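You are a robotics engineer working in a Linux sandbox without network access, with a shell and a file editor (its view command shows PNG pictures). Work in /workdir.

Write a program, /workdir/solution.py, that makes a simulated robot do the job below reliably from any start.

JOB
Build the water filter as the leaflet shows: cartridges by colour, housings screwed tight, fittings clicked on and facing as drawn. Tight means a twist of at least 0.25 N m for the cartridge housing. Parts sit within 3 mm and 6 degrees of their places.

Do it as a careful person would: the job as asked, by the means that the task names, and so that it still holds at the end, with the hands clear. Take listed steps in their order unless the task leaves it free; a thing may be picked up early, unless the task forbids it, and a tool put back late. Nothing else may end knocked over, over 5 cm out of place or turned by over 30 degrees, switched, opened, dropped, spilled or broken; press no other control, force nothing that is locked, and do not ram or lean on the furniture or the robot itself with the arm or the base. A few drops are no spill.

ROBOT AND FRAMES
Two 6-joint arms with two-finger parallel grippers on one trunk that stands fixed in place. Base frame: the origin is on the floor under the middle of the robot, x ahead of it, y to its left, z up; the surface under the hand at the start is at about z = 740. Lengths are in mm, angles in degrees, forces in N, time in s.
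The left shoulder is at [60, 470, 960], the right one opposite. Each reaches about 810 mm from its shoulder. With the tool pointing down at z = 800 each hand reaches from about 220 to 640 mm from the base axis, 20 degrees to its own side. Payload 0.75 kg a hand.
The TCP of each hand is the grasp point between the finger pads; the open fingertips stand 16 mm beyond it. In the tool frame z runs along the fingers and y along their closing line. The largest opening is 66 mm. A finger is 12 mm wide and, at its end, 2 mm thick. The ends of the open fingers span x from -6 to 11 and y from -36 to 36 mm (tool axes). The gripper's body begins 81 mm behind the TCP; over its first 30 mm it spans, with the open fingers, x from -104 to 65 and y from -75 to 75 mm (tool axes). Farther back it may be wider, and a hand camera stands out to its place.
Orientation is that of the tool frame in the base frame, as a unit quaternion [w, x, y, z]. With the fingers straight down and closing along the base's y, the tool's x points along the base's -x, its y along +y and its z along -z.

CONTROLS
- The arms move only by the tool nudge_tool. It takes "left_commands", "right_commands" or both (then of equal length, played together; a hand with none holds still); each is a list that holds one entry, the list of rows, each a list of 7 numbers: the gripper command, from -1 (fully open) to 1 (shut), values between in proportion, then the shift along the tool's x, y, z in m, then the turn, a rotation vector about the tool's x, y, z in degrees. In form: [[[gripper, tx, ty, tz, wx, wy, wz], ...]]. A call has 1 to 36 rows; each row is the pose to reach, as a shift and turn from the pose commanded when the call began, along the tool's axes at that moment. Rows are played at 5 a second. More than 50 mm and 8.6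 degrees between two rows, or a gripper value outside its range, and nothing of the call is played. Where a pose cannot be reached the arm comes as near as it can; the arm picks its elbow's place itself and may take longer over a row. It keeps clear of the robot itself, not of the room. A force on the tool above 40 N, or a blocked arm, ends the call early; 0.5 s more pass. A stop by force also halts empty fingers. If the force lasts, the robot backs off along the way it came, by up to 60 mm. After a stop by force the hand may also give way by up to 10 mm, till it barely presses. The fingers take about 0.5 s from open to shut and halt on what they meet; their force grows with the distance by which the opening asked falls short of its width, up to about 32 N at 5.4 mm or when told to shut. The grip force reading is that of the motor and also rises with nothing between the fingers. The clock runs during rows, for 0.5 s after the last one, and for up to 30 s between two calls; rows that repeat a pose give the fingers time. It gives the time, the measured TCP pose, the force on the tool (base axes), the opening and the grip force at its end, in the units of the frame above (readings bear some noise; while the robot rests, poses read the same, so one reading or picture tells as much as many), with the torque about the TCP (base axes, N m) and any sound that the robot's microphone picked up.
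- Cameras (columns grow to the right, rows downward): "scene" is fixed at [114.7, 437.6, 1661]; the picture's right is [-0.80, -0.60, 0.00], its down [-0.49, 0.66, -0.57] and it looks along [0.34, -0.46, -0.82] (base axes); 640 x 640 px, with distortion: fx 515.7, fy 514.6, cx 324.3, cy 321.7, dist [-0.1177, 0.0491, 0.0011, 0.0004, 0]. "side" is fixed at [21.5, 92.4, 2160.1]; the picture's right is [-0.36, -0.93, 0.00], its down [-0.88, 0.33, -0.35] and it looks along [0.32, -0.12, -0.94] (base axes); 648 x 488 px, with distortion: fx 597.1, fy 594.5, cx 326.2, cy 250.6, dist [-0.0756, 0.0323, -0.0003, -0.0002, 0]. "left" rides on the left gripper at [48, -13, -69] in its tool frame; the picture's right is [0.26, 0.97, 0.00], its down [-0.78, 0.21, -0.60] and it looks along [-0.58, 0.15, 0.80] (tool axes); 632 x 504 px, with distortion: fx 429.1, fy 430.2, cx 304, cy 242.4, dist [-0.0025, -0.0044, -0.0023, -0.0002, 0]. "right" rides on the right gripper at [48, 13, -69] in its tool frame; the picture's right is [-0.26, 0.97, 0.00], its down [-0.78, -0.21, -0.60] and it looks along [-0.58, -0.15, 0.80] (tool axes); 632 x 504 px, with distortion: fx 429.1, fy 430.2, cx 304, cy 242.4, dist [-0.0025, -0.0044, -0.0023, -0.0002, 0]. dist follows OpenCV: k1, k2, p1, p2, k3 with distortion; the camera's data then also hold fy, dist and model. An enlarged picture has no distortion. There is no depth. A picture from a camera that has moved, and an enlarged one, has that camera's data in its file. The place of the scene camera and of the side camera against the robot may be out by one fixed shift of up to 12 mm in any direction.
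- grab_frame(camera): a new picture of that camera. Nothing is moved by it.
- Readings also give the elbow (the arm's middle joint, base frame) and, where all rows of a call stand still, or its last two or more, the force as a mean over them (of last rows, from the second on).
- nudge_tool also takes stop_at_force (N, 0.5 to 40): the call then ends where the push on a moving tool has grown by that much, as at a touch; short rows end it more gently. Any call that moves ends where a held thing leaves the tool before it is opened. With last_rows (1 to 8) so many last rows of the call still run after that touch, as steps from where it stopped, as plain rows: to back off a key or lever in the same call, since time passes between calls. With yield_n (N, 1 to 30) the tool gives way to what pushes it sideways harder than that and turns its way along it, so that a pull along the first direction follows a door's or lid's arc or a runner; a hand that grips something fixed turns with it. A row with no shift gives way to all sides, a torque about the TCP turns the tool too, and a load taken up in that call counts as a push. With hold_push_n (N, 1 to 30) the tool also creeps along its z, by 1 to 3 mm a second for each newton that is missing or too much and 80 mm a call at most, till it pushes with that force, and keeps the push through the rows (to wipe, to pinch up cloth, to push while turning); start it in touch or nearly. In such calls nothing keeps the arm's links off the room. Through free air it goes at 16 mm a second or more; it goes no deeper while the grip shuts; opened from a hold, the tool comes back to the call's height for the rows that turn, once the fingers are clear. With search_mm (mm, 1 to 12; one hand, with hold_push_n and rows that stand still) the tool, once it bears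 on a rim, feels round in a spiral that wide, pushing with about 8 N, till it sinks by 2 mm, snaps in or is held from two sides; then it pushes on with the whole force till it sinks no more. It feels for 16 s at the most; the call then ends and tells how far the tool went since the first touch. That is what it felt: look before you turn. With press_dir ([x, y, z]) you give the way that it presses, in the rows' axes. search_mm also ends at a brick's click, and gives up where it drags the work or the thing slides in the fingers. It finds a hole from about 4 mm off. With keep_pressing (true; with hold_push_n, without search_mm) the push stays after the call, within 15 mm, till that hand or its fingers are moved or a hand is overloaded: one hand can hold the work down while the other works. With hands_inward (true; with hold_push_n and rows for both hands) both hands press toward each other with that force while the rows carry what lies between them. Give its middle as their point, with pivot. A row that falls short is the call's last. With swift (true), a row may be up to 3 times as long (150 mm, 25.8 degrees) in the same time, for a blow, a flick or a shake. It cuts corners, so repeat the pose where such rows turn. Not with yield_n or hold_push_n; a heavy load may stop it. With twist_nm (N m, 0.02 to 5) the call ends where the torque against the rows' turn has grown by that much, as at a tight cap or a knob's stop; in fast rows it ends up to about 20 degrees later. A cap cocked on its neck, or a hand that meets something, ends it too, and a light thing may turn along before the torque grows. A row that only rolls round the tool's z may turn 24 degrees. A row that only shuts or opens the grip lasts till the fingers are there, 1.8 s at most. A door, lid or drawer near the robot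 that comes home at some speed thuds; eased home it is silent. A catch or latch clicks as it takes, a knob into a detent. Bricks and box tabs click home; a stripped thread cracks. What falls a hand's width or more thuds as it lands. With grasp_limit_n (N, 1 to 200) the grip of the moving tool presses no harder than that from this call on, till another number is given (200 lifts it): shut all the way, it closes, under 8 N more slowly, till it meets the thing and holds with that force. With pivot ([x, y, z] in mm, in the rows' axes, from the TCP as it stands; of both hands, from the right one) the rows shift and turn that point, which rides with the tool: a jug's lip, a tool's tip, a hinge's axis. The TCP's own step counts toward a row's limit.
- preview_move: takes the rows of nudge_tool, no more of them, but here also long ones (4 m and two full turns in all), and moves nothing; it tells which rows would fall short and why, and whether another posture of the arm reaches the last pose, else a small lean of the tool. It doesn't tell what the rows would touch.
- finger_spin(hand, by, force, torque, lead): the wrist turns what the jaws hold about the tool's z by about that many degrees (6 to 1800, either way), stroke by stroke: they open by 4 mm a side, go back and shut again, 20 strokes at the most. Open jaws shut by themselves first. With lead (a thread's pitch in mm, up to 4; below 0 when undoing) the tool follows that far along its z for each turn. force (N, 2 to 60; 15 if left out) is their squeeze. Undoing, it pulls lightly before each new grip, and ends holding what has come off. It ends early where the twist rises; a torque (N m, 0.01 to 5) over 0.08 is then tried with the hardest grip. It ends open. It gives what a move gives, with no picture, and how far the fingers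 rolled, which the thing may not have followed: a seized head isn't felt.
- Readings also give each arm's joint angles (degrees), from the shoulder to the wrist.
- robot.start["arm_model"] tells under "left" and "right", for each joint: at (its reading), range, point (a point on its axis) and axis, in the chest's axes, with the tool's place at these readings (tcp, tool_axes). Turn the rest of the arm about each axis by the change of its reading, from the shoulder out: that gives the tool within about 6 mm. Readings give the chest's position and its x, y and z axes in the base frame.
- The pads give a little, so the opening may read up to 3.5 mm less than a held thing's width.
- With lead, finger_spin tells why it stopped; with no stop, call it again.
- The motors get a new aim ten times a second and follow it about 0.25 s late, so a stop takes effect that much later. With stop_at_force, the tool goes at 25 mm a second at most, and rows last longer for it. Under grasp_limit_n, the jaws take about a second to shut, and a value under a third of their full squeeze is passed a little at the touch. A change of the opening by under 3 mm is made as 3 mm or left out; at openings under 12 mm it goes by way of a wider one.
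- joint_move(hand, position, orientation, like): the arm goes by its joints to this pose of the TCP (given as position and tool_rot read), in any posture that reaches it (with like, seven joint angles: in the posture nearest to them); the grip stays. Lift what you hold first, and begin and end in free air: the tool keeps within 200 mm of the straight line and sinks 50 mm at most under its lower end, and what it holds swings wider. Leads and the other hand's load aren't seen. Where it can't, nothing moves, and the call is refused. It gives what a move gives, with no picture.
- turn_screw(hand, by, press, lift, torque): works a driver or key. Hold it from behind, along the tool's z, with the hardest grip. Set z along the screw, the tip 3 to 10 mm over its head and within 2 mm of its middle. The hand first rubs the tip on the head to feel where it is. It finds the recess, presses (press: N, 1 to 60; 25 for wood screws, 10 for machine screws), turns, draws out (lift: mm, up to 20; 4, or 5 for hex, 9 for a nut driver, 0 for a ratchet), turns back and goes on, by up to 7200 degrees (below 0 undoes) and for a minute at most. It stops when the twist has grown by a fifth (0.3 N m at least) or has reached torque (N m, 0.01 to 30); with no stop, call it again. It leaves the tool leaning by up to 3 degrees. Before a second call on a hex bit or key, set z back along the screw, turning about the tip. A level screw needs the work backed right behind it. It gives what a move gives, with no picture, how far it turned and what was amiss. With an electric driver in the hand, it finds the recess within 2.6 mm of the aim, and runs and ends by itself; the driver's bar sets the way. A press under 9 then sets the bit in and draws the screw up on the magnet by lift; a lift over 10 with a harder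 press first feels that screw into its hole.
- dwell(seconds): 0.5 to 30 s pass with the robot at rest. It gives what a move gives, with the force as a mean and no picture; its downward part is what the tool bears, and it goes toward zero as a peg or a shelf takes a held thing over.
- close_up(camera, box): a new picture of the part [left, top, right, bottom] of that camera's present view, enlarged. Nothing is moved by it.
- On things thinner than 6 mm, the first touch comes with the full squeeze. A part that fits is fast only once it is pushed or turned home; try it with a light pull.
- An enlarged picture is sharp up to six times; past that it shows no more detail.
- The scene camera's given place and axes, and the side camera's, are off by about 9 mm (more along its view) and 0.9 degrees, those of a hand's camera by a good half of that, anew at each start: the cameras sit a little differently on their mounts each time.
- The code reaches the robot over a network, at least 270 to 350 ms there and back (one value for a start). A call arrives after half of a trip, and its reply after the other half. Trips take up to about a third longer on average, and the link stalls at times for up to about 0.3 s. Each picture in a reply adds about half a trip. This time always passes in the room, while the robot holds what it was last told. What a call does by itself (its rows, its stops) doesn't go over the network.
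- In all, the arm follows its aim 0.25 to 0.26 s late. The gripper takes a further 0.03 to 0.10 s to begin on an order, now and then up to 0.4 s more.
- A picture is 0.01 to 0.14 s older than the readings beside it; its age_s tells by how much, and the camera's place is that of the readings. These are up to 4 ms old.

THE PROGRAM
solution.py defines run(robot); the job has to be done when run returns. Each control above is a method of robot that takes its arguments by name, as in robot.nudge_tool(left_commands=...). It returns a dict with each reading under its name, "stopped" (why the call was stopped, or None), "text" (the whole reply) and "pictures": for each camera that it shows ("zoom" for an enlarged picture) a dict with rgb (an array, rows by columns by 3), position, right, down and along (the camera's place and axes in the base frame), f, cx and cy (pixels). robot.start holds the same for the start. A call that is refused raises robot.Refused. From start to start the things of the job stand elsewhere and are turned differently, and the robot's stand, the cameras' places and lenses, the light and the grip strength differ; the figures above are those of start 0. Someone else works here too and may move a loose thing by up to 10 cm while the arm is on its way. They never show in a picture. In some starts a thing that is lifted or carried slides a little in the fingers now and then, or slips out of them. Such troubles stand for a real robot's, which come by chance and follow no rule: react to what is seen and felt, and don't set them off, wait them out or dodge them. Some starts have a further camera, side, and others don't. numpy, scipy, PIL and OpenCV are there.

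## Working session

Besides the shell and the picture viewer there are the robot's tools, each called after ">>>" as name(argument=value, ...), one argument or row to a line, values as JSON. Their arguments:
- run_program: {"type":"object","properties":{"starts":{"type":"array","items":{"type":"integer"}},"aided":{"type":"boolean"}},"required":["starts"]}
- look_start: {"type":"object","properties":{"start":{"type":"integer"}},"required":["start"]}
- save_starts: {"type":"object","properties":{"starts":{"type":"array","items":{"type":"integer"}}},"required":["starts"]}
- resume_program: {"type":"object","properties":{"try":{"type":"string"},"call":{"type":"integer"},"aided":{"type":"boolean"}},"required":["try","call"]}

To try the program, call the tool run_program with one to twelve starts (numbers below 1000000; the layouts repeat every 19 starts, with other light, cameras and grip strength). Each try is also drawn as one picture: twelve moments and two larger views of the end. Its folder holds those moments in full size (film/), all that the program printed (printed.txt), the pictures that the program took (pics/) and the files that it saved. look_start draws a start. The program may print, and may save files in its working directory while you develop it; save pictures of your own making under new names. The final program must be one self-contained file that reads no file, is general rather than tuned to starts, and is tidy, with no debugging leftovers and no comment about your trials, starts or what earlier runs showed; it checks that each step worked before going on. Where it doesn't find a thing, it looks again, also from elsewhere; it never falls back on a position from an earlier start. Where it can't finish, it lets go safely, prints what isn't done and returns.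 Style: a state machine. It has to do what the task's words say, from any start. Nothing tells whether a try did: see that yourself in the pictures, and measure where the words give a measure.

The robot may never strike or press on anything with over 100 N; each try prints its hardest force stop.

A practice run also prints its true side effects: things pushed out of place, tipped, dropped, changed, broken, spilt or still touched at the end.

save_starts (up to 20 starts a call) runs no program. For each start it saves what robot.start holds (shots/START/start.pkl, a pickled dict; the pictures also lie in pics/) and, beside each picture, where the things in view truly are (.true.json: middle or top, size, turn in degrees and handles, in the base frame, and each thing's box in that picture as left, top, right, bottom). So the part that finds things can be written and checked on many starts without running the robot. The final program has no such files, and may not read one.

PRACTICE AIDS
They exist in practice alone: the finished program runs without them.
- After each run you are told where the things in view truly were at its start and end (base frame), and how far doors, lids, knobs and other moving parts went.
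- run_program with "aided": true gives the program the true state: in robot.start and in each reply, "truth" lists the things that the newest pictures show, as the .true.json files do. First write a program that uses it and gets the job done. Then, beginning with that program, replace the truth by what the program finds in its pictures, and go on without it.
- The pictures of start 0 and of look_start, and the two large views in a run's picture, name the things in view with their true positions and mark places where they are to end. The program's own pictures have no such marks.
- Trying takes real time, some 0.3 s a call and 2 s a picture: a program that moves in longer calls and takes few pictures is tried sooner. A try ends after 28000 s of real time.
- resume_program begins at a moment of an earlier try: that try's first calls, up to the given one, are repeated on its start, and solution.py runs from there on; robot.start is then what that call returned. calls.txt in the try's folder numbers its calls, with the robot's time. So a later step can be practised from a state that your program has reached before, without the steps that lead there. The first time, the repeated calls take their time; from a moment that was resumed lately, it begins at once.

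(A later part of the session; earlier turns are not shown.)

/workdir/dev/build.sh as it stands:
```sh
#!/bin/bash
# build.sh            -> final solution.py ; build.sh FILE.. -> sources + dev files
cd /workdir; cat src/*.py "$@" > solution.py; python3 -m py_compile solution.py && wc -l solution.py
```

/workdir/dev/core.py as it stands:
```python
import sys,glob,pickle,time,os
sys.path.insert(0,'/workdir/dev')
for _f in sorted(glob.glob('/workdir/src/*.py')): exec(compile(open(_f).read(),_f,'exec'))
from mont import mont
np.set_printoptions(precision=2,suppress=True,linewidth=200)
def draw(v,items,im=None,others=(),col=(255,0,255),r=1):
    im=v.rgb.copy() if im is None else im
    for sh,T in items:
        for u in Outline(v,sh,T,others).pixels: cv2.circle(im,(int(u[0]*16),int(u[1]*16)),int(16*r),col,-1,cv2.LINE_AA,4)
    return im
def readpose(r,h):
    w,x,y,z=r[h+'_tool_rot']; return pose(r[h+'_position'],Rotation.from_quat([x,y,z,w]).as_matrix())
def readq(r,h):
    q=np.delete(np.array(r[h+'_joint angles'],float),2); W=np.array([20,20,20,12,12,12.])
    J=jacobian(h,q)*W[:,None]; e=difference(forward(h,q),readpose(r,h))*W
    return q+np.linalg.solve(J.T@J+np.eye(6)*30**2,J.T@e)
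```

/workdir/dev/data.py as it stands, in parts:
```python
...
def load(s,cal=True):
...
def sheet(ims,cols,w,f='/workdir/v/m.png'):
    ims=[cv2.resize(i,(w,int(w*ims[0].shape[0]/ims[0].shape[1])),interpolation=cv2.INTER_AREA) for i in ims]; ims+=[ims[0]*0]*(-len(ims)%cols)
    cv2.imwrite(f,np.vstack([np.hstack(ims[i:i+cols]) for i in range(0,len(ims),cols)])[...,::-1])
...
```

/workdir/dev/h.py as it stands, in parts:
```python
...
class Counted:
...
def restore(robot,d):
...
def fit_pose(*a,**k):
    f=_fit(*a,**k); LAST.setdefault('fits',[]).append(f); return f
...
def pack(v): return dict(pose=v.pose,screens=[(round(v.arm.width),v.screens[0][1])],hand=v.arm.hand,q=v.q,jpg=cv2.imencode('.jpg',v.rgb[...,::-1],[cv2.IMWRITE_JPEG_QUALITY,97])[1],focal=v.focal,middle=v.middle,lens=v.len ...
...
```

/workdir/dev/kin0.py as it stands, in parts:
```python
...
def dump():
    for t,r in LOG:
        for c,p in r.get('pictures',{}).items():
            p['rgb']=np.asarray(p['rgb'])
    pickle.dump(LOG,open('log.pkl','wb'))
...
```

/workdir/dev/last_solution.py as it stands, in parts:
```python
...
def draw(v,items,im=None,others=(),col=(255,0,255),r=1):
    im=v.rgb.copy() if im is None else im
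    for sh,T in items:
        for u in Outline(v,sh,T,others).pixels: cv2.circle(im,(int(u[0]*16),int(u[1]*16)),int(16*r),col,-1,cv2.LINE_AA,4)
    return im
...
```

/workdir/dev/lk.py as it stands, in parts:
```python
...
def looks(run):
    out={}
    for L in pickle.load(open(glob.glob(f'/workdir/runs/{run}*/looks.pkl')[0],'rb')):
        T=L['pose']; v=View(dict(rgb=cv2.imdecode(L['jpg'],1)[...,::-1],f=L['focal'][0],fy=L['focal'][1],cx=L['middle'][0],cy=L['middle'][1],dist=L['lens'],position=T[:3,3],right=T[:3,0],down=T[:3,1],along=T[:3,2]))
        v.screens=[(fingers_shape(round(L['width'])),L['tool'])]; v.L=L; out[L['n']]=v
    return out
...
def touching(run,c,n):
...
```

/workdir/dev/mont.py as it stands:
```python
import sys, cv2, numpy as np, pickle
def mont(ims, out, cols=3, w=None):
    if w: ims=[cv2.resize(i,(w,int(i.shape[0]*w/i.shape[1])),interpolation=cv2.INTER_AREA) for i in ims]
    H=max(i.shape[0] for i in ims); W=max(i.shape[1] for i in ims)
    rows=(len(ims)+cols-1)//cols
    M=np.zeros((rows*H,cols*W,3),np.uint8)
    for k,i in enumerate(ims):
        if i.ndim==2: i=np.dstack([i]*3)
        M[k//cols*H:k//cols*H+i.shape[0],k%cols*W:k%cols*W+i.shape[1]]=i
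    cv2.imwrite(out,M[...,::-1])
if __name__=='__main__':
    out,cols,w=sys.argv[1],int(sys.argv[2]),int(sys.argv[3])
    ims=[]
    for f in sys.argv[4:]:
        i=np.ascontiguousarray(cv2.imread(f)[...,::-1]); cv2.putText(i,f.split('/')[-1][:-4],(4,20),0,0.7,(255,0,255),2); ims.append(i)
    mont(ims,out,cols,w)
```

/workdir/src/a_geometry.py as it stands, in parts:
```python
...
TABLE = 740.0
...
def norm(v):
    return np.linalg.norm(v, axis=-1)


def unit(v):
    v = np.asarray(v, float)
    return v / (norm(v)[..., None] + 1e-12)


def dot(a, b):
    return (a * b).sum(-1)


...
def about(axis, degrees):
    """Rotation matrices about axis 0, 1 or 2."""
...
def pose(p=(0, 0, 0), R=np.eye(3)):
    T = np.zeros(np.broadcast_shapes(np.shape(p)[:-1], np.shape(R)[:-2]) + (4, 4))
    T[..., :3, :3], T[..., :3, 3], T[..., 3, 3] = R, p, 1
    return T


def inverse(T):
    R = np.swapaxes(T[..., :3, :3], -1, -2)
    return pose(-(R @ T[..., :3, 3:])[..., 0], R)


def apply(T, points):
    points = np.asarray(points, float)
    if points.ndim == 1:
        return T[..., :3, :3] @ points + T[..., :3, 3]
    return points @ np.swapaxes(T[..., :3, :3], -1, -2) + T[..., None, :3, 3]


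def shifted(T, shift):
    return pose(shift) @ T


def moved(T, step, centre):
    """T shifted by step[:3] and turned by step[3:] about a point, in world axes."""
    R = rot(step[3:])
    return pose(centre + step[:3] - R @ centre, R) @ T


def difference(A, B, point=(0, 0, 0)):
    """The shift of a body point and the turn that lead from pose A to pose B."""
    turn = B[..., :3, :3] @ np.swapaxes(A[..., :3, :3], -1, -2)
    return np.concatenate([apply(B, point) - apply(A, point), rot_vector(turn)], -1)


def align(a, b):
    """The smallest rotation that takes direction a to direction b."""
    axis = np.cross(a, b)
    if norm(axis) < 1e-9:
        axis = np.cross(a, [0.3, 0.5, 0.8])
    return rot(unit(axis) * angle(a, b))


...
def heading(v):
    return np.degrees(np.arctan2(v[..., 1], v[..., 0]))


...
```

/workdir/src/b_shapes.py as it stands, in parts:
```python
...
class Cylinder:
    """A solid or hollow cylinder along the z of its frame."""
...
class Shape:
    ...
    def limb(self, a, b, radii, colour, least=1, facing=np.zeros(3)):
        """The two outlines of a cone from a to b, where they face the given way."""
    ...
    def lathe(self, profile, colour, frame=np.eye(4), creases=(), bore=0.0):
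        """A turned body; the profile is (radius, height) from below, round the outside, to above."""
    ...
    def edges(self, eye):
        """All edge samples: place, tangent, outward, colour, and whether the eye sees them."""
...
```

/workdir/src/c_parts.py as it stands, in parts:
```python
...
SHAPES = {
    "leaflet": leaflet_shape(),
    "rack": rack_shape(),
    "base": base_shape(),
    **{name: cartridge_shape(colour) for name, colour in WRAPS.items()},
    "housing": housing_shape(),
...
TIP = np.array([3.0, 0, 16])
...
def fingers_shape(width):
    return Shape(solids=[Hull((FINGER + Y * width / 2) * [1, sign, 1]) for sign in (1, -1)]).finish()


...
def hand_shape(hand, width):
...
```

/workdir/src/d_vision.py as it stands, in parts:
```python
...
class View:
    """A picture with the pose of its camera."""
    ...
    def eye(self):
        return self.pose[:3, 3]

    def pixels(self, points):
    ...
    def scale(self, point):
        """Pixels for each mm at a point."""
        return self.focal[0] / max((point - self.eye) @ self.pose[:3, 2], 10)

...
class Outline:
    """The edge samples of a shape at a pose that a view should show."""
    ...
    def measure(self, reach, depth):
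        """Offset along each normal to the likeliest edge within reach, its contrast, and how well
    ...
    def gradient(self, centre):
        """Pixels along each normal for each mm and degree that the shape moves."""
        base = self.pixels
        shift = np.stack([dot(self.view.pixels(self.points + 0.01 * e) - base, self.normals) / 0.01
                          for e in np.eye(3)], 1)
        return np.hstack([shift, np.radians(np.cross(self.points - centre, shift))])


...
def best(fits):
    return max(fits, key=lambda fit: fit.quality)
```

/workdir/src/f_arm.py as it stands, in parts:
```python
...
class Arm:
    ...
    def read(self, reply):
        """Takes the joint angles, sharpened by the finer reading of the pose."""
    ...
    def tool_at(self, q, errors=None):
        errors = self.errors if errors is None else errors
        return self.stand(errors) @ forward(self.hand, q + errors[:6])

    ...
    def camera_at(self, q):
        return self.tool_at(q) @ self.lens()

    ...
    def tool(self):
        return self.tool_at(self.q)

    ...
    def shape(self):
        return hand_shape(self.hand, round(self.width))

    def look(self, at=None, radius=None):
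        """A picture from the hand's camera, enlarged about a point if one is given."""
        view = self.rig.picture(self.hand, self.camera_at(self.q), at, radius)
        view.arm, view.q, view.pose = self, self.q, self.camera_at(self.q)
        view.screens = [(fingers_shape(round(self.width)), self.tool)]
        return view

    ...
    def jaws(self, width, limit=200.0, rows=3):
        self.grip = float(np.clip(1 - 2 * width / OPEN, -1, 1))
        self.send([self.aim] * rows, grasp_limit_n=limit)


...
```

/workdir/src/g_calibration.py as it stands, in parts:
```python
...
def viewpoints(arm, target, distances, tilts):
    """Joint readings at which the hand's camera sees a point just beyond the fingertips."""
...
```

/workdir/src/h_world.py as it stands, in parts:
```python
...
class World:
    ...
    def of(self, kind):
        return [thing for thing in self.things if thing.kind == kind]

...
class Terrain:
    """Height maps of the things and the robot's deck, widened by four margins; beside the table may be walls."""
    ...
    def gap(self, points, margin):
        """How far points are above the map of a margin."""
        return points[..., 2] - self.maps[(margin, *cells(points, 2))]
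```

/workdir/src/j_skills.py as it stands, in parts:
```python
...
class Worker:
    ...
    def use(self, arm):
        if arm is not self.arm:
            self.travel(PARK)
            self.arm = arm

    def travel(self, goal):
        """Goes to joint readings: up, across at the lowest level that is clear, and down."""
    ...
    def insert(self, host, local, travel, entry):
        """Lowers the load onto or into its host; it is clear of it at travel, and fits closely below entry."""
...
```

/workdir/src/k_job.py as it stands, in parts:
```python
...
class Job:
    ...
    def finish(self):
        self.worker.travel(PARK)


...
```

>>> resume_program(
  try="038_start46",
  call=147,
)

```text
start 46: the program ran to its end; ended at 376 s after 9 calls; force stops 0; side effects: wf spout is still touched; picture: runs/039_start46/film.png
truly, at the start (base frame, mm): water filter base middle [490.0, 0.0, 770.0], turned -90.0 degrees; housing seal middle [530.0, 400.0, 766.0], turned -87.0 degrees; sediment cartridge middle [283.0, 218.0, 782.0], turned -47.0 degrees; cartridge plug middle [505.0, 475.0, 750.0], turned 99.0 degrees; housing seal middle [533.0, 332.0, 766.0], turned -87.0 degrees; carbon cartridge middle [365.0, 133.0, 782.0], turned 51.0 degrees; cartridge plug middle [359.0, 456.0, 750.0], turned 101.0 degrees; housing seal middle [536.0, 264.0, 766.0], turned -87.0 degrees; resin cartridge middle [392.0, 316.0, 782.0], turned -93.0 degrees; cartridge plug middle [732.0, 392.0, 750.0], turned -20.0 degrees; inlet strainer middle [308.0, 48.0, 751.0], turned 114.0 degrees; chrome collar middle [359.0, 62.0, 744.0], turned 94.0 degrees; chrome collar middle [356.0, -434.0, 744.0], turned -122.0 degrees; cartridge housing middle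 [564.0, -252.0, 768.0], turned -19.0 degrees; cartridge housing middle [583.0, -398.0, 768.0], turned 106.0 degrees; cartridge housing middle [390.0, -226.0, 796.0], turned -90.0 degrees
truly, at the end (base frame, mm): water filter base middle [490.0, 0.0, 770.0], turned -90.0 degrees; housing seal middle [530.0, 400.0, 766.0], turned -87.0 degrees; sediment cartridge middle [283.0, 218.0, 782.0], turned -47.0 degrees; cartridge plug middle [505.0, 475.0, 750.0], turned 99.0 degrees; housing seal middle [533.0, 332.0, 766.0], turned -87.0 degrees; carbon cartridge middle [365.0, 133.0, 782.0], turned 51.0 degrees; cartridge plug middle [359.0, 456.0, 750.0], turned 101.0 degrees; housing seal middle [536.0, 264.0, 766.0], turned -87.0 degrees; resin cartridge middle [392.0, 316.0, 782.0], turned -93.0 degrees; cartridge plug middle [732.0, 392.0, 750.0], turned -20.0 degrees; inlet strainer middle [308.0, 48.0, 751.0], turned 114.0 degrees; chrome collar middle [460.0, -152.0, 774.0], turned -167.0 degrees; chrome collar middle [521.0, -152.0, 774.0], turned 107.0 degrees; cartridge housing middle [564.0, -252.0, 768.0], turned -19.0 degrees; cartridge housing middle [583.0, -398.0, 768.0], turned 106.0 degrees; cartridge housing middle [390.0, -226.0, 796.0], turned -90.0 degrees
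```

```bash
cd /workdir/runs/039_start46; ls; python3 ../../dev/mont.py /workdir/v/a.png 2 640 $(ls scene.png side.png left0.png left1.png 2>/dev/null)
```

```text
calls.txt
film
film.png
left0.png
left1.png
log.txt
out.pkl
pics
printed.txt
scene.png
side.png
solution.py
```

View /workdir/v/a.png

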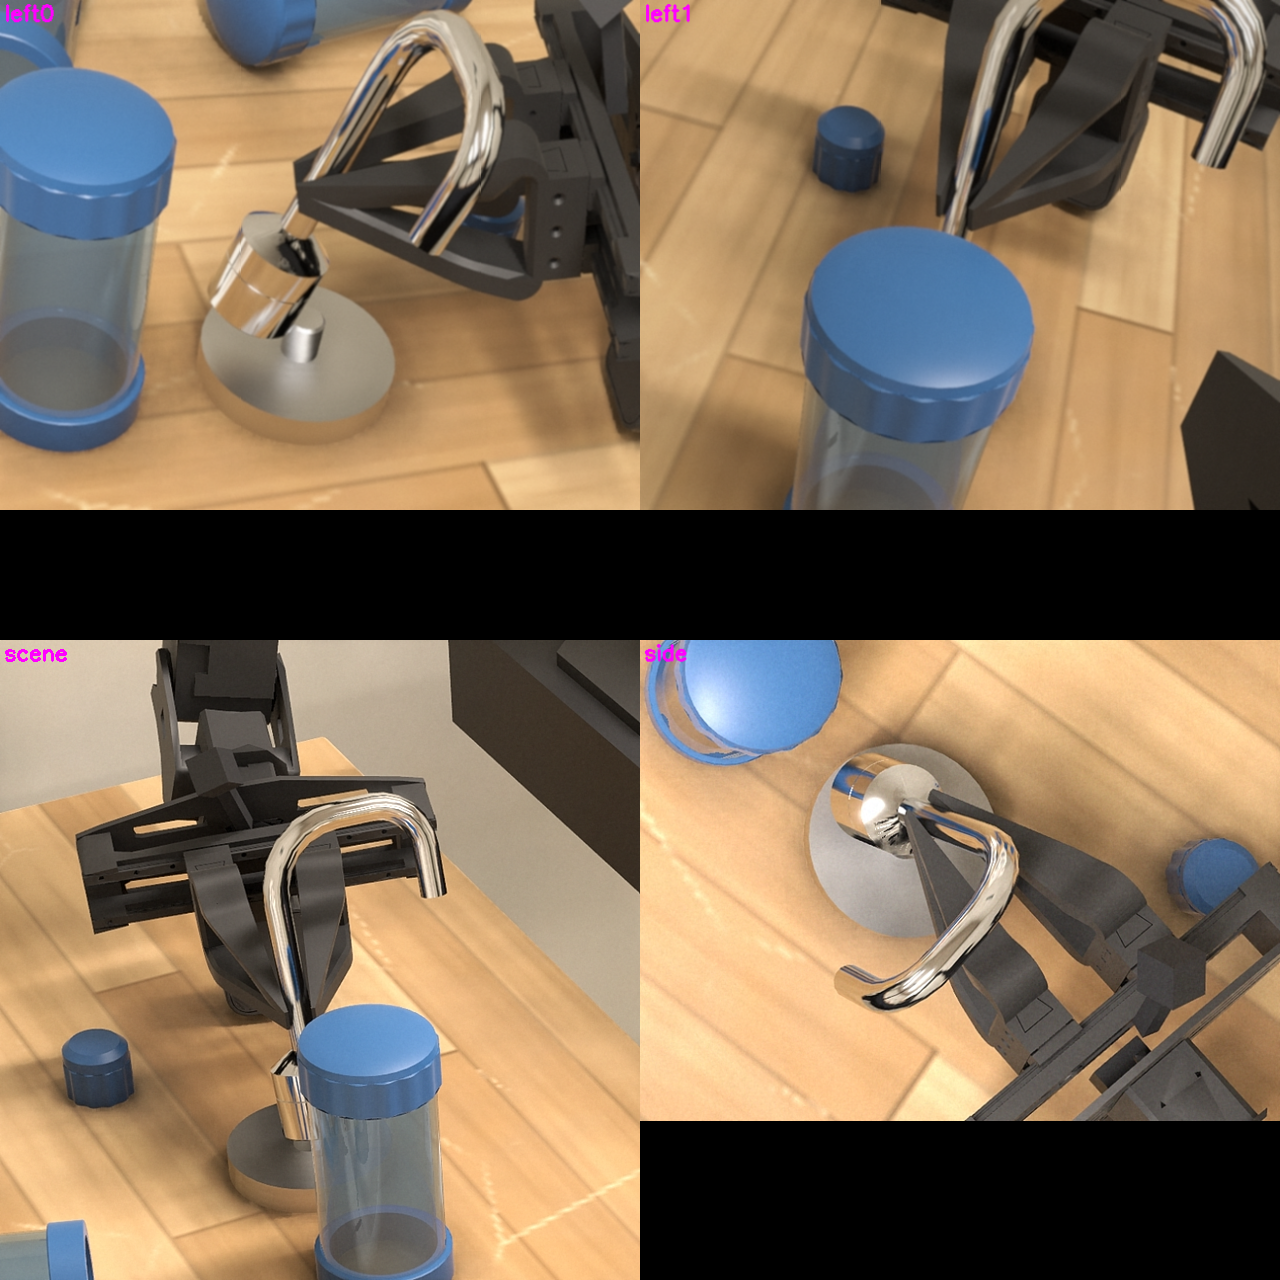

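```bash
cd /workdir; cat > /tmp/a.py <<'E'
import sys; sys.path.insert(0,'/workdir/dev')
from lk import *
from data import crop,sheet,pic
def unpack(L):
    T=L['pose']; return View(dict(rgb=cv2.imdecode(L['jpg'],1)[...,::-1],f=L['focal'][0],fy=L['focal'][1],cx=L['middle'][0],cy=L['middle'][1],dist=L['lens'],position=T[:3,3],right=T[:3,0],down=T[:3,1],along=T[:3,2]))
o=pickle.load(open('runs/039_start46/out.pkl','rb')); V=[unpack(a) for a,_ in o]; tool=o[0][1]
Ls=looks('038_start46'); S=SHAPES['faucet']
L=Ls[143].L; hold=inverse(L['load'][1])@L['tool']; P=tool@inverse(hold); print('believed',P[:3,3],P[:3,2], 'grip',apply(hold,TIP/2))
oth=[(fingers_shape(10),tool)]
fs=[fit_pose(V,S,tool@moved(np.eye(4),np.array([0,0,0,0,t,0.]),TIP*.75)@inverse(hold),np.full(6,.02),oth,reach=6) for t in range(-30,31,5)]
f=best(fs); print([round(x.quality,2) for x in fs]); print(f.pose[:3,3],f.pose[:3,2]); print('slip in tool frame',difference(inverse(tool)@P,inverse(tool)@f.pose,apply(hold,TIP*.75)))
true=inverse(f.pose)@tool
touching('038_start46',125,147)
ims=[draw(V[0],[(S,f.pose),(hand_shape('right',10),tool)][:1],others=oth,r=1.5)]
for n in (133,136,138,143,149):
    v=Ls[n]; im=draw(v,[(S,v.L['load'][1])],r=1.5); im=draw(v,[(S,v.L['tool']@inverse(true))],im,col=(0,255,0),r=1.5); ims.append(im)
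sheet(ims,3,530)
E
python3 /tmp/a.py; for s in 0 1 2 3 4 5 6 7 8 9 10 11 12; do python3 -c "
import json;d=json.load(open('shots/$s/pics/000_scene.json'));print(d['position'],end='')"; done
```

```text
believed [ 388.37 -297.06  768.48] [-0.04 -0.26  0.97] grip [ 1.08 -2.43 52.91]
[np.float64(0.3), np.float64(0.32), np.float64(0.24), np.float64(0.32), np.float64(0.35), np.float64(0.55), np.float64(0.41), np.float64(0.35), np.float64(0.35), np.float64(0.31), np.float64(0.27), np.float64(0.25), np.float64(0.23)]
[ 385.01 -293.26  773.42] [ 0.   -0.3   0.95]
slip in tool frame [ 4.71 -0.84  0.08 -4.02  1.8   6.2 ]
tcp [ 382.28 -315.73  820.38] z [ 0.24  0.94 -0.25] x [0.12 0.23 0.97]
table 2.0 [-104.   26.  -95.]
[114.7, 437.6, 1661.0][709.4, 392.7, 1692.8][261.6, 801.8, 1498.1][597.3, 816.7, 1573.9][583.4, 423.1, 1624.1][662.8, 444.3, 1695.1][718.6, 446.4, 1633.9][627.2, 556.6, 1431.8][651.0, 811.1, 1483.6][850.9, 663.5, 1923.6][592.3, 667.7, 1386.9][711.6, 782.6, 1954.2][647.9, 836.0, 1854.0]
```

View /workdir/v/m.png

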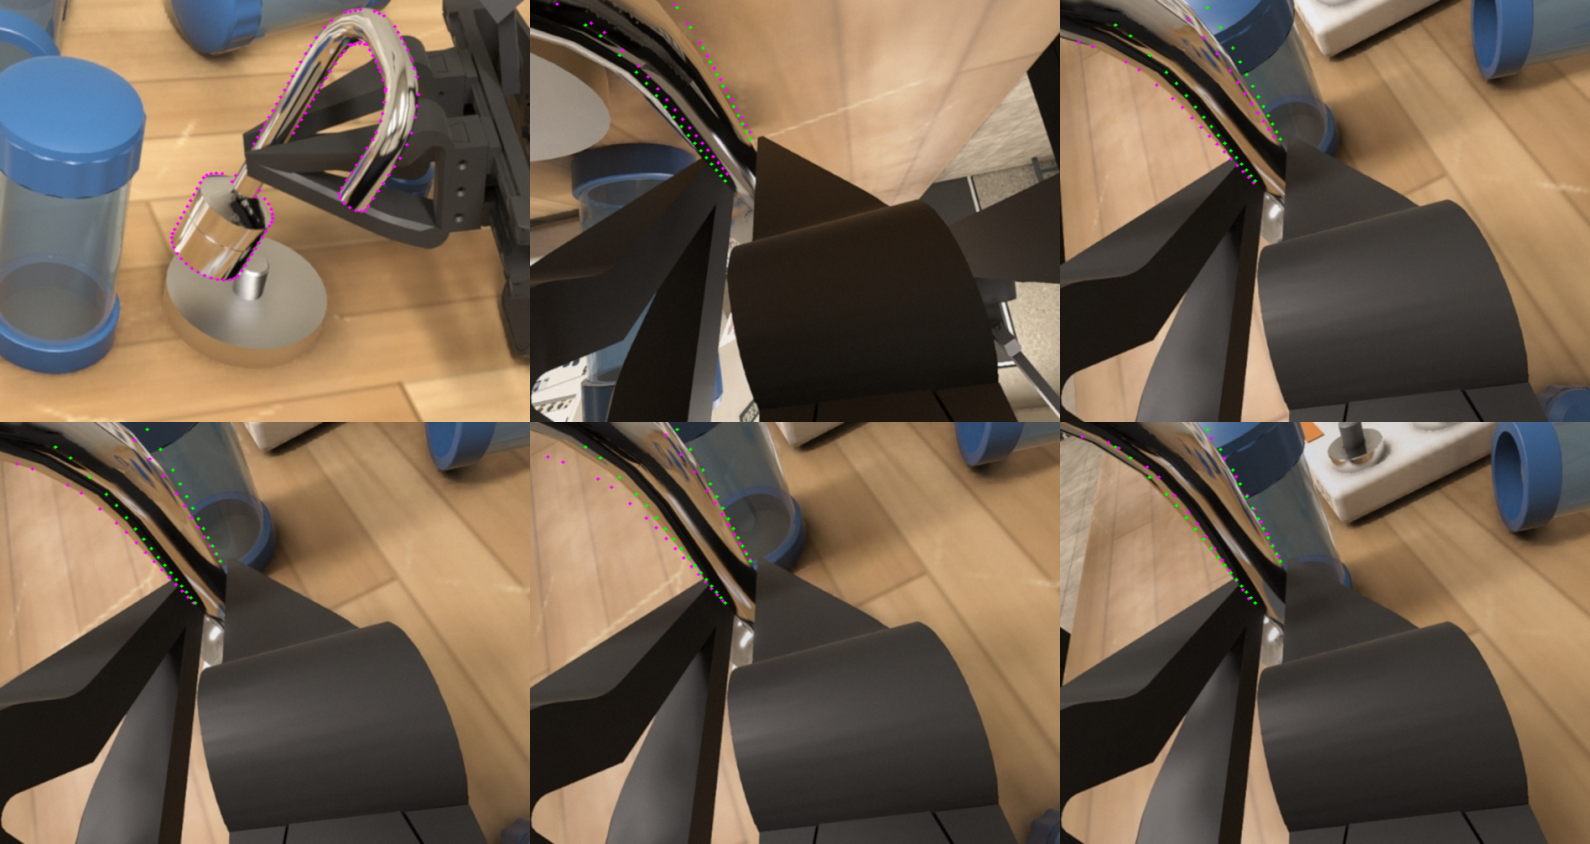

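```bash
cd /workdir
cat > dev/p1.py <<'E'

def run(robot):
    robot=Counted(robot)
    job=restore(robot,pickle.load(open('/workdir/runs/038_start37/c0215.pkl','rb'))); w=job.worker; W=job.world; DEV['worker']=w
    L,R=w.arms
    for a in w.arms: a.read(robot.start)
    R.aim=[f for f in pickle.load(open('/workdir/runs/038_start37/fr.pkl','rb')) if f[1]<=236][-1][4][-1]; R.grip=-1; R.doubt=5
    st=W.of('stand')[0].pose; W.of('faucet')[0].pose=shifted(st,Z*11)@pose(R=about(2,175-heading(st[:3,0]))); c=st[:3,3]+Z*70; out=[]
    R.jaws(66)
    q=viewpoints(R,c,[300,360],[45,60,72]); t=R.tool_at(q); cam=R.camera_at(q)
    ok=(t[:,2,3]>TABLE+130)&(abs(t[:,2,1])<.5)&(t[:,1,3]>-640)&(t[:,0,3]>150)&(t[:,0,3]<620)&(q[:,4]>15)&(abs(q[:,3])<120)&(q[:,2]<140)
    ok&=Terrain(W).gap(apply(t,R.shape.cloud[::5]),3).min(1)>25
    q,cam=q[ok],cam[ok]; d=unit(cam[:,:3,3]-c); ch=[d[:,2].argmin()]
    for _ in range(9): ch.append(np.min([norm(d-d[k]) for k in ch],0).__sub__(0.5*d[:,2]).argmax())
    ch=sorted(set(ch),key=lambda k:heading(-d[k]))
    for k in ch:
        w.travel(q[k]); v=R.look(c,80); out.append(pack(v))
    w.use(L)
    q=viewpoints(L,c,[400,470,540],[60,70]); t=L.tool_at(q); ok=(t[:,2,3]>TABLE+170)&(abs(t[:,2,1])<.4)&(t[:,2,0]>0); q=q[ok]; t=t[ok]
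    for i in (t[:,0,3].argmin(),t[:,0,3].argmax()):
        w.travel(q[i]); out.append(pack(L.look(c,80)))
    pickle.dump(out,open('out.pkl','wb'))
E
dev/build.sh dev/h.py dev/p1.py
```

```text
2431 solution.py
```

>>> resume_program(
  try="038_start37",
  call=236,
)

```text
start 37: the program ran to its end; ended at 608 s after 27 calls; force stops 0; side effects: none; picture: runs/040_start37/film.png
truly, at the start (base frame, mm): water filter base middle [481.0, 4.0, 770.0], turned -84.0 degrees; housing seal middle [529.0, 389.0, 766.0], turned -90.0 degrees; sediment cartridge middle [293.0, 110.0, 782.0], turned 53.0 degrees; cartridge plug middle [373.0, 48.0, 750.0], turned -120.0 degrees; housing seal middle [529.0, 321.0, 766.0], turned -90.0 degrees; carbon cartridge middle [361.0, 224.0, 782.0], turned -124.0 degrees; cartridge plug middle [299.0, 207.0, 750.0], turned -179.0 degrees; housing seal middle [529.0, 253.0, 766.0], turned -90.0 degrees; resin cartridge middle [379.0, 294.0, 782.0], turned 167.0 degrees; cartridge plug middle [612.0, 282.0, 750.0], turned -63.0 degrees; inlet strainer middle [599.0, 357.0, 748.0], turned -54.0 degrees; chrome collar middle [356.0, -451.0, 744.0], turned 141.0 degrees; chrome collar middle [428.0, -232.0, 744.0], turned 70.0 degrees; cartridge housing middle [624.0, -247.0, 768.0], turned 97.0 degrees; cartridge housing middle [621.0, -435.0, 768.0], turned -159.0 degrees; cartridge housing middle [538.0, -260.0, 796.0], turned -113.0 degrees
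truly, at the end (base frame, mm): water filter base middle [481.0, 4.0, 770.0], turned -84.0 degrees; housing seal middle [529.0, 389.0, 766.0], turned -90.0 degrees; sediment cartridge middle [293.0, 110.0, 782.0], turned 53.0 degrees; cartridge plug middle [373.0, 48.0, 750.0], turned -120.0 degrees; housing seal middle [529.0, 321.0, 766.0], turned -90.0 degrees; carbon cartridge middle [361.0, 224.0, 782.0], turned -124.0 degrees; cartridge plug middle [299.0, 207.0, 750.0], turned -179.0 degrees; housing seal middle [529.0, 253.0, 766.0], turned -90.0 degrees; resin cartridge middle [379.0, 294.0, 782.0], turned 167.0 degrees; cartridge plug middle [612.0, 282.0, 750.0], turned -63.0 degrees; inlet strainer middle [599.0, 357.0, 748.0], turned -54.0 degrees; chrome collar middle [467.0, -150.0, 774.0], turned -122.0 degrees; chrome collar middle [526.0, -144.0, 774.0], turned 126.0 degrees; cartridge housing middle [624.0, -247.0, 768.0], turned 97.0 degrees; cartridge housing middle [621.0, -435.0, 768.0], turned -159.0 degrees; cartridge housing middle [538.0, -260.0, 796.0], turned -113.0 degrees
```

```bash
cd /workdir; cat >> dev/lk.py <<'E'
def unpack(L):
    T=L['pose']; v=View(dict(rgb=cv2.imdecode(L['jpg'],1)[...,::-1],f=L['focal'][0],fy=L['focal'][1],cx=L['middle'][0],cy=L['middle'][1],dist=L['lens'],position=T[:3,3],right=T[:3,0],down=T[:3,1],along=T[:3,2]))
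    v.screens=[(fingers_shape(w),P) for w,P in L['screens']]; return v
E
cat > /tmp/a.py <<'E'
import sys; sys.path.insert(0,'/workdir/dev')
from lk import *
from data import crop,sheet,pic
V=[unpack(L) for L in pickle.load(open('runs/040_start37/out.pkl','rb'))]; P,st=pickle.load(open('/tmp/fp.pkl','rb')); S=SHAPES['faucet']
f=fit_pose(V,S,P,np.full(6,.002)); print(f.quality,f.pose[:3,3],f.pose[:3,2])
sheet([draw(v,[(S,f.pose)],r=1.3) for v in V],4,400)
E
python3 /tmp/a.py
```

```text
0.4949455084515612 [ 425.91 -344.5   754.2 ] [-0.08 -0.01  1.  ]
```

View /workdir/v/m.png

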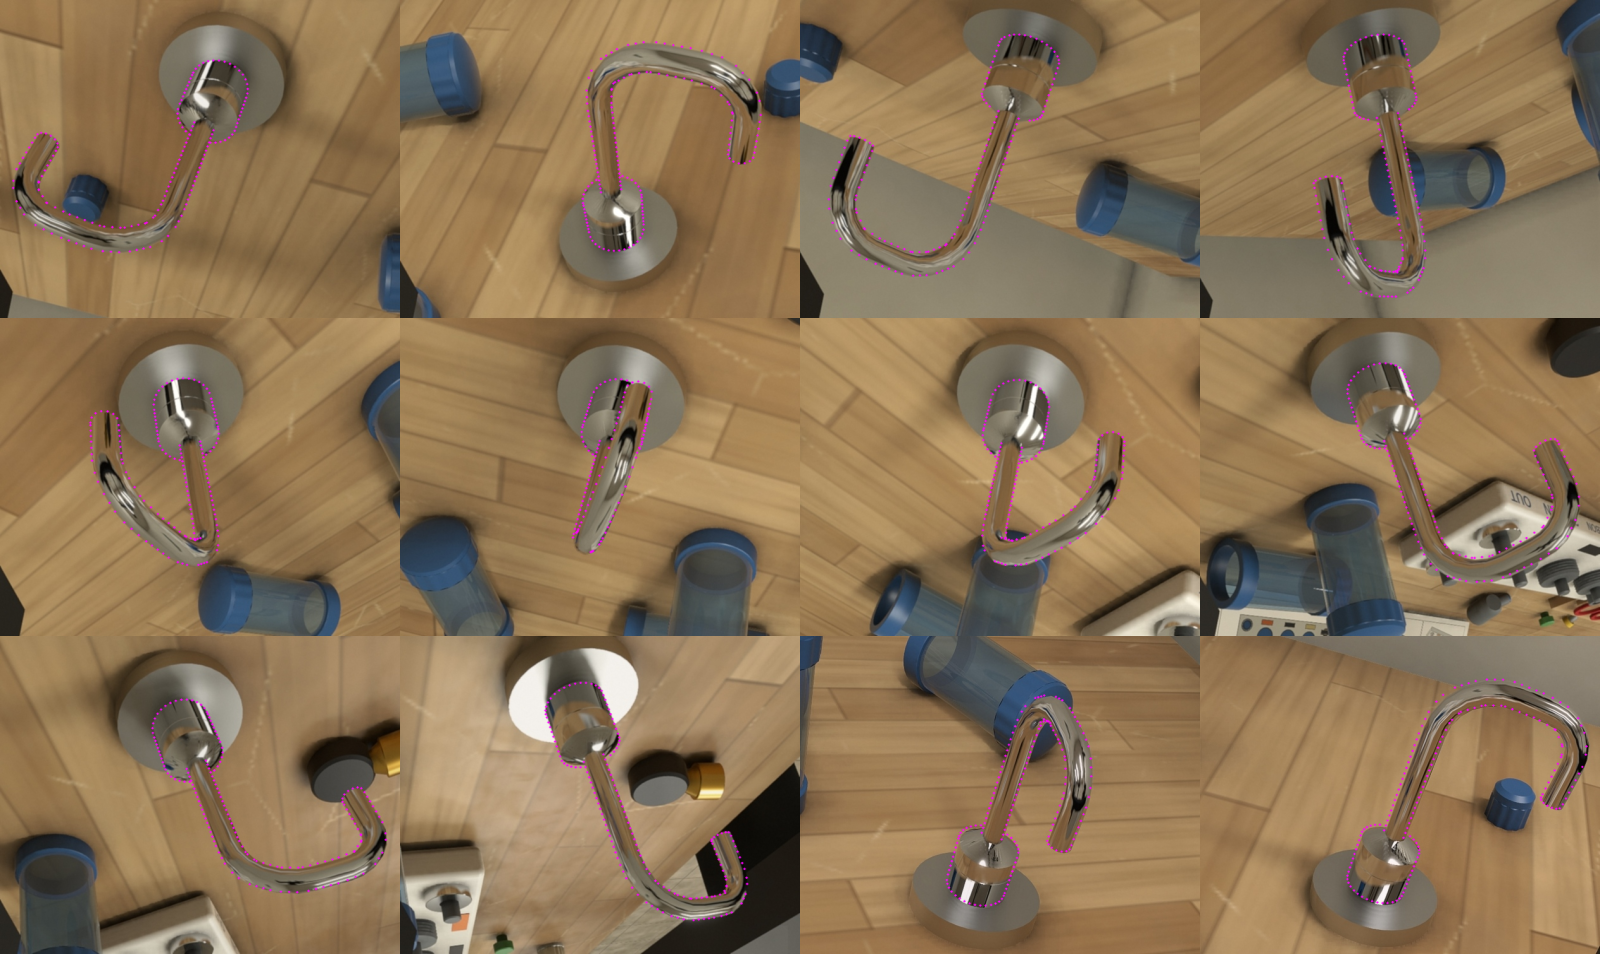

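```bash
cd /workdir; cat > dev/fitfaucet.py <<'E'
import sys; sys.path.insert(0,'/workdir/dev')
from lk import *
from data import crop,sheet,pic
V=[unpack(L) for L in pickle.load(open('runs/040_start37/out.pkl','rb'))]; P,st=pickle.load(open('/tmp/fp.pkl','rb')); S=SHAPES['faucet']
T=fit_pose(V,S,P,np.full(6,.002)).pose
class Fx(Shape):
    def _count(s,length,least): return 40 if least>10 else 7
path0=np.array([(0,32.6),(0,50),(0,70),(0,90),(1.1,103.1),(5.5,112),(14,119),(25,123),(42.2,123.8),(54,121.5),(62.3,114.8),(65.3,107.6),(65.5,96.9),(65.5,83.7)],float)
tan=unit(np.gradient(path0,axis=0)); nor=np.c_[tan[:,1],-tan[:,0]]; N=len(path0)
def build(t,cls=Fx):
    R,H,C,E=t[:4]; off=t[4:4+N]; r=t[4+N:]
    p=path0+nor*off[:,None]; p[0,1]=C; p[-1,1]=E
    s=cls().lathe([(7.2,3),(7.2,0),(R-.5,0),(R,.5),(R,H),(r[0],C)],'chrome',creases=[1])
    q=np.c_[p[:,0],0*p[:,0],p[:,1]]
    for a,b,ra,rb in zip(q,q[1:],r,r[1:]):
        s.limb(a,b,(ra,rb),'chrome'); s.solids.append(Cylinder(pose(a,align(Z,b-a)),(ra+rb)/2-.3,0,norm(b-a)))
    return s.lathe([(r[-1],-1),(r[-1],0),(0,0)],'chrome',pose(q[-1],about(0,180))).finish(),p
t0=np.r_[16,28.1,32.6,83.7,np.zeros(N),np.full(N,5.4)]; t=t0.copy()
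sig=np.r_[1,2,2,3,[.01]*4,[3]*(N-4),[1.5]*N]; sh=np.zeros((len(V),3))
for it,reach in enumerate((2.5,2.5,2,2,1.5,1.5,1.2,1,1,1)):
    s,p=build(t); ds=[build(t+.05*e)[0] for e in np.eye(len(t))]; A=[];b=[];w=[]
    for k,v in enumerate(V):
        Tk=shifted(T,sh[k]); o=Outline(v,s,Tk); sc=v.scale(T[:3,3]+Z*60); off,con,col=o.measure(int(reach*sc)+1,3); eye=apply(inverse(Tk),v.eye)
        Jt=np.stack([dot(v.pixels(apply(Tk,d.edges(eye)[0][o.index]))-o.pixels,o.normals)/.05 for d in ds],1); G=o.gradient(T[:3,3]); Js=np.zeros((len(o),3*len(V))); Js[:,3*k:3*k+3]=G[:,:3]
        A.append(np.c_[Jt,G,Js]/sc); b.append(off/sc); w.append(np.minimum(con/20,1))
    A,b,w=np.vstack(A),np.concatenate(b),np.concatenate(w); Pr=np.r_[1/sig**2,[1e-3]*6,[1/.7**2]*sh.size]; x0=np.r_[t0-t,[0]*6,-sh.ravel()]; x=0*x0
    for _ in range(8):
        ww=w/4/((reach/5)**2+(b-A@x)**2); x=np.linalg.solve(A.T@(A*ww[:,None])+np.diag(Pr),A.T@(ww*b)+Pr*x0)
    t=t+x[:len(t)]; T=moved(T,x[len(t):len(t)+6],T[:3,3]); sh+=x[len(t)+6:].reshape(-1,3)
    print(it,np.median(abs(b-A@x)).round(3),(abs(b-A@x)<.35).mean().round(2),t[:4])
s,p=build(t); print(np.c_[p,t[4+N:]].round(1).tolist()); print(T[:3,3],T[:3,2],sh.std(0)); pickle.dump((T,sh),open('/tmp/fT.pkl','wb'))
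sheet([draw(V[k],[(s,shifted(T,sh[k]))],r=1) for k in (2,3,11,1)],2,800)
E
python3 dev/fitfaucet.py
```

```text
0 0.221 0.66 [15.76 27.96 32.6  84.4 ]
1 0.214 0.66 [15.76 28.06 32.6  84.55]
2 0.203 0.7 [15.77 28.05 32.6  84.61]
3 0.208 0.7 [15.77 28.06 32.6  84.57]
4 0.178 0.75 [15.8  28.01 32.6  84.58]
5 0.173 0.76 [15.8  28.01 32.6  84.56]
6 0.16 0.78 [15.82 28.01 32.6  84.58]
7 0.154 0.78 [15.82 28.01 32.6  84.59]
8 0.149 0.79 [15.82 28.   32.6  84.61]
9 0.148 0.79 [15.82 28.01 32.6  84.61]
[[-0.0, 32.6, 5.2], [0.0, 50.0, 5.3], [0.0, 70.0, 5.3], [-0.0, 90.0, 5.2], [1.1, 103.1, 5.3], [5.5, 112.0, 5.3], [13.5, 119.9, 5.3], [24.8, 124.4, 5.3], [42.2, 124.8, 5.4], [54.7, 123.1, 5.1], [62.4, 114.9, 5.2], [64.9, 107.5, 5.3], [65.1, 96.9, 5.3], [65.0, 84.6, 5.3]]
[ 426.13 -344.7   753.7 ] [-0.08 -0.01  1.  ] [0.4  0.27 0.44]
```

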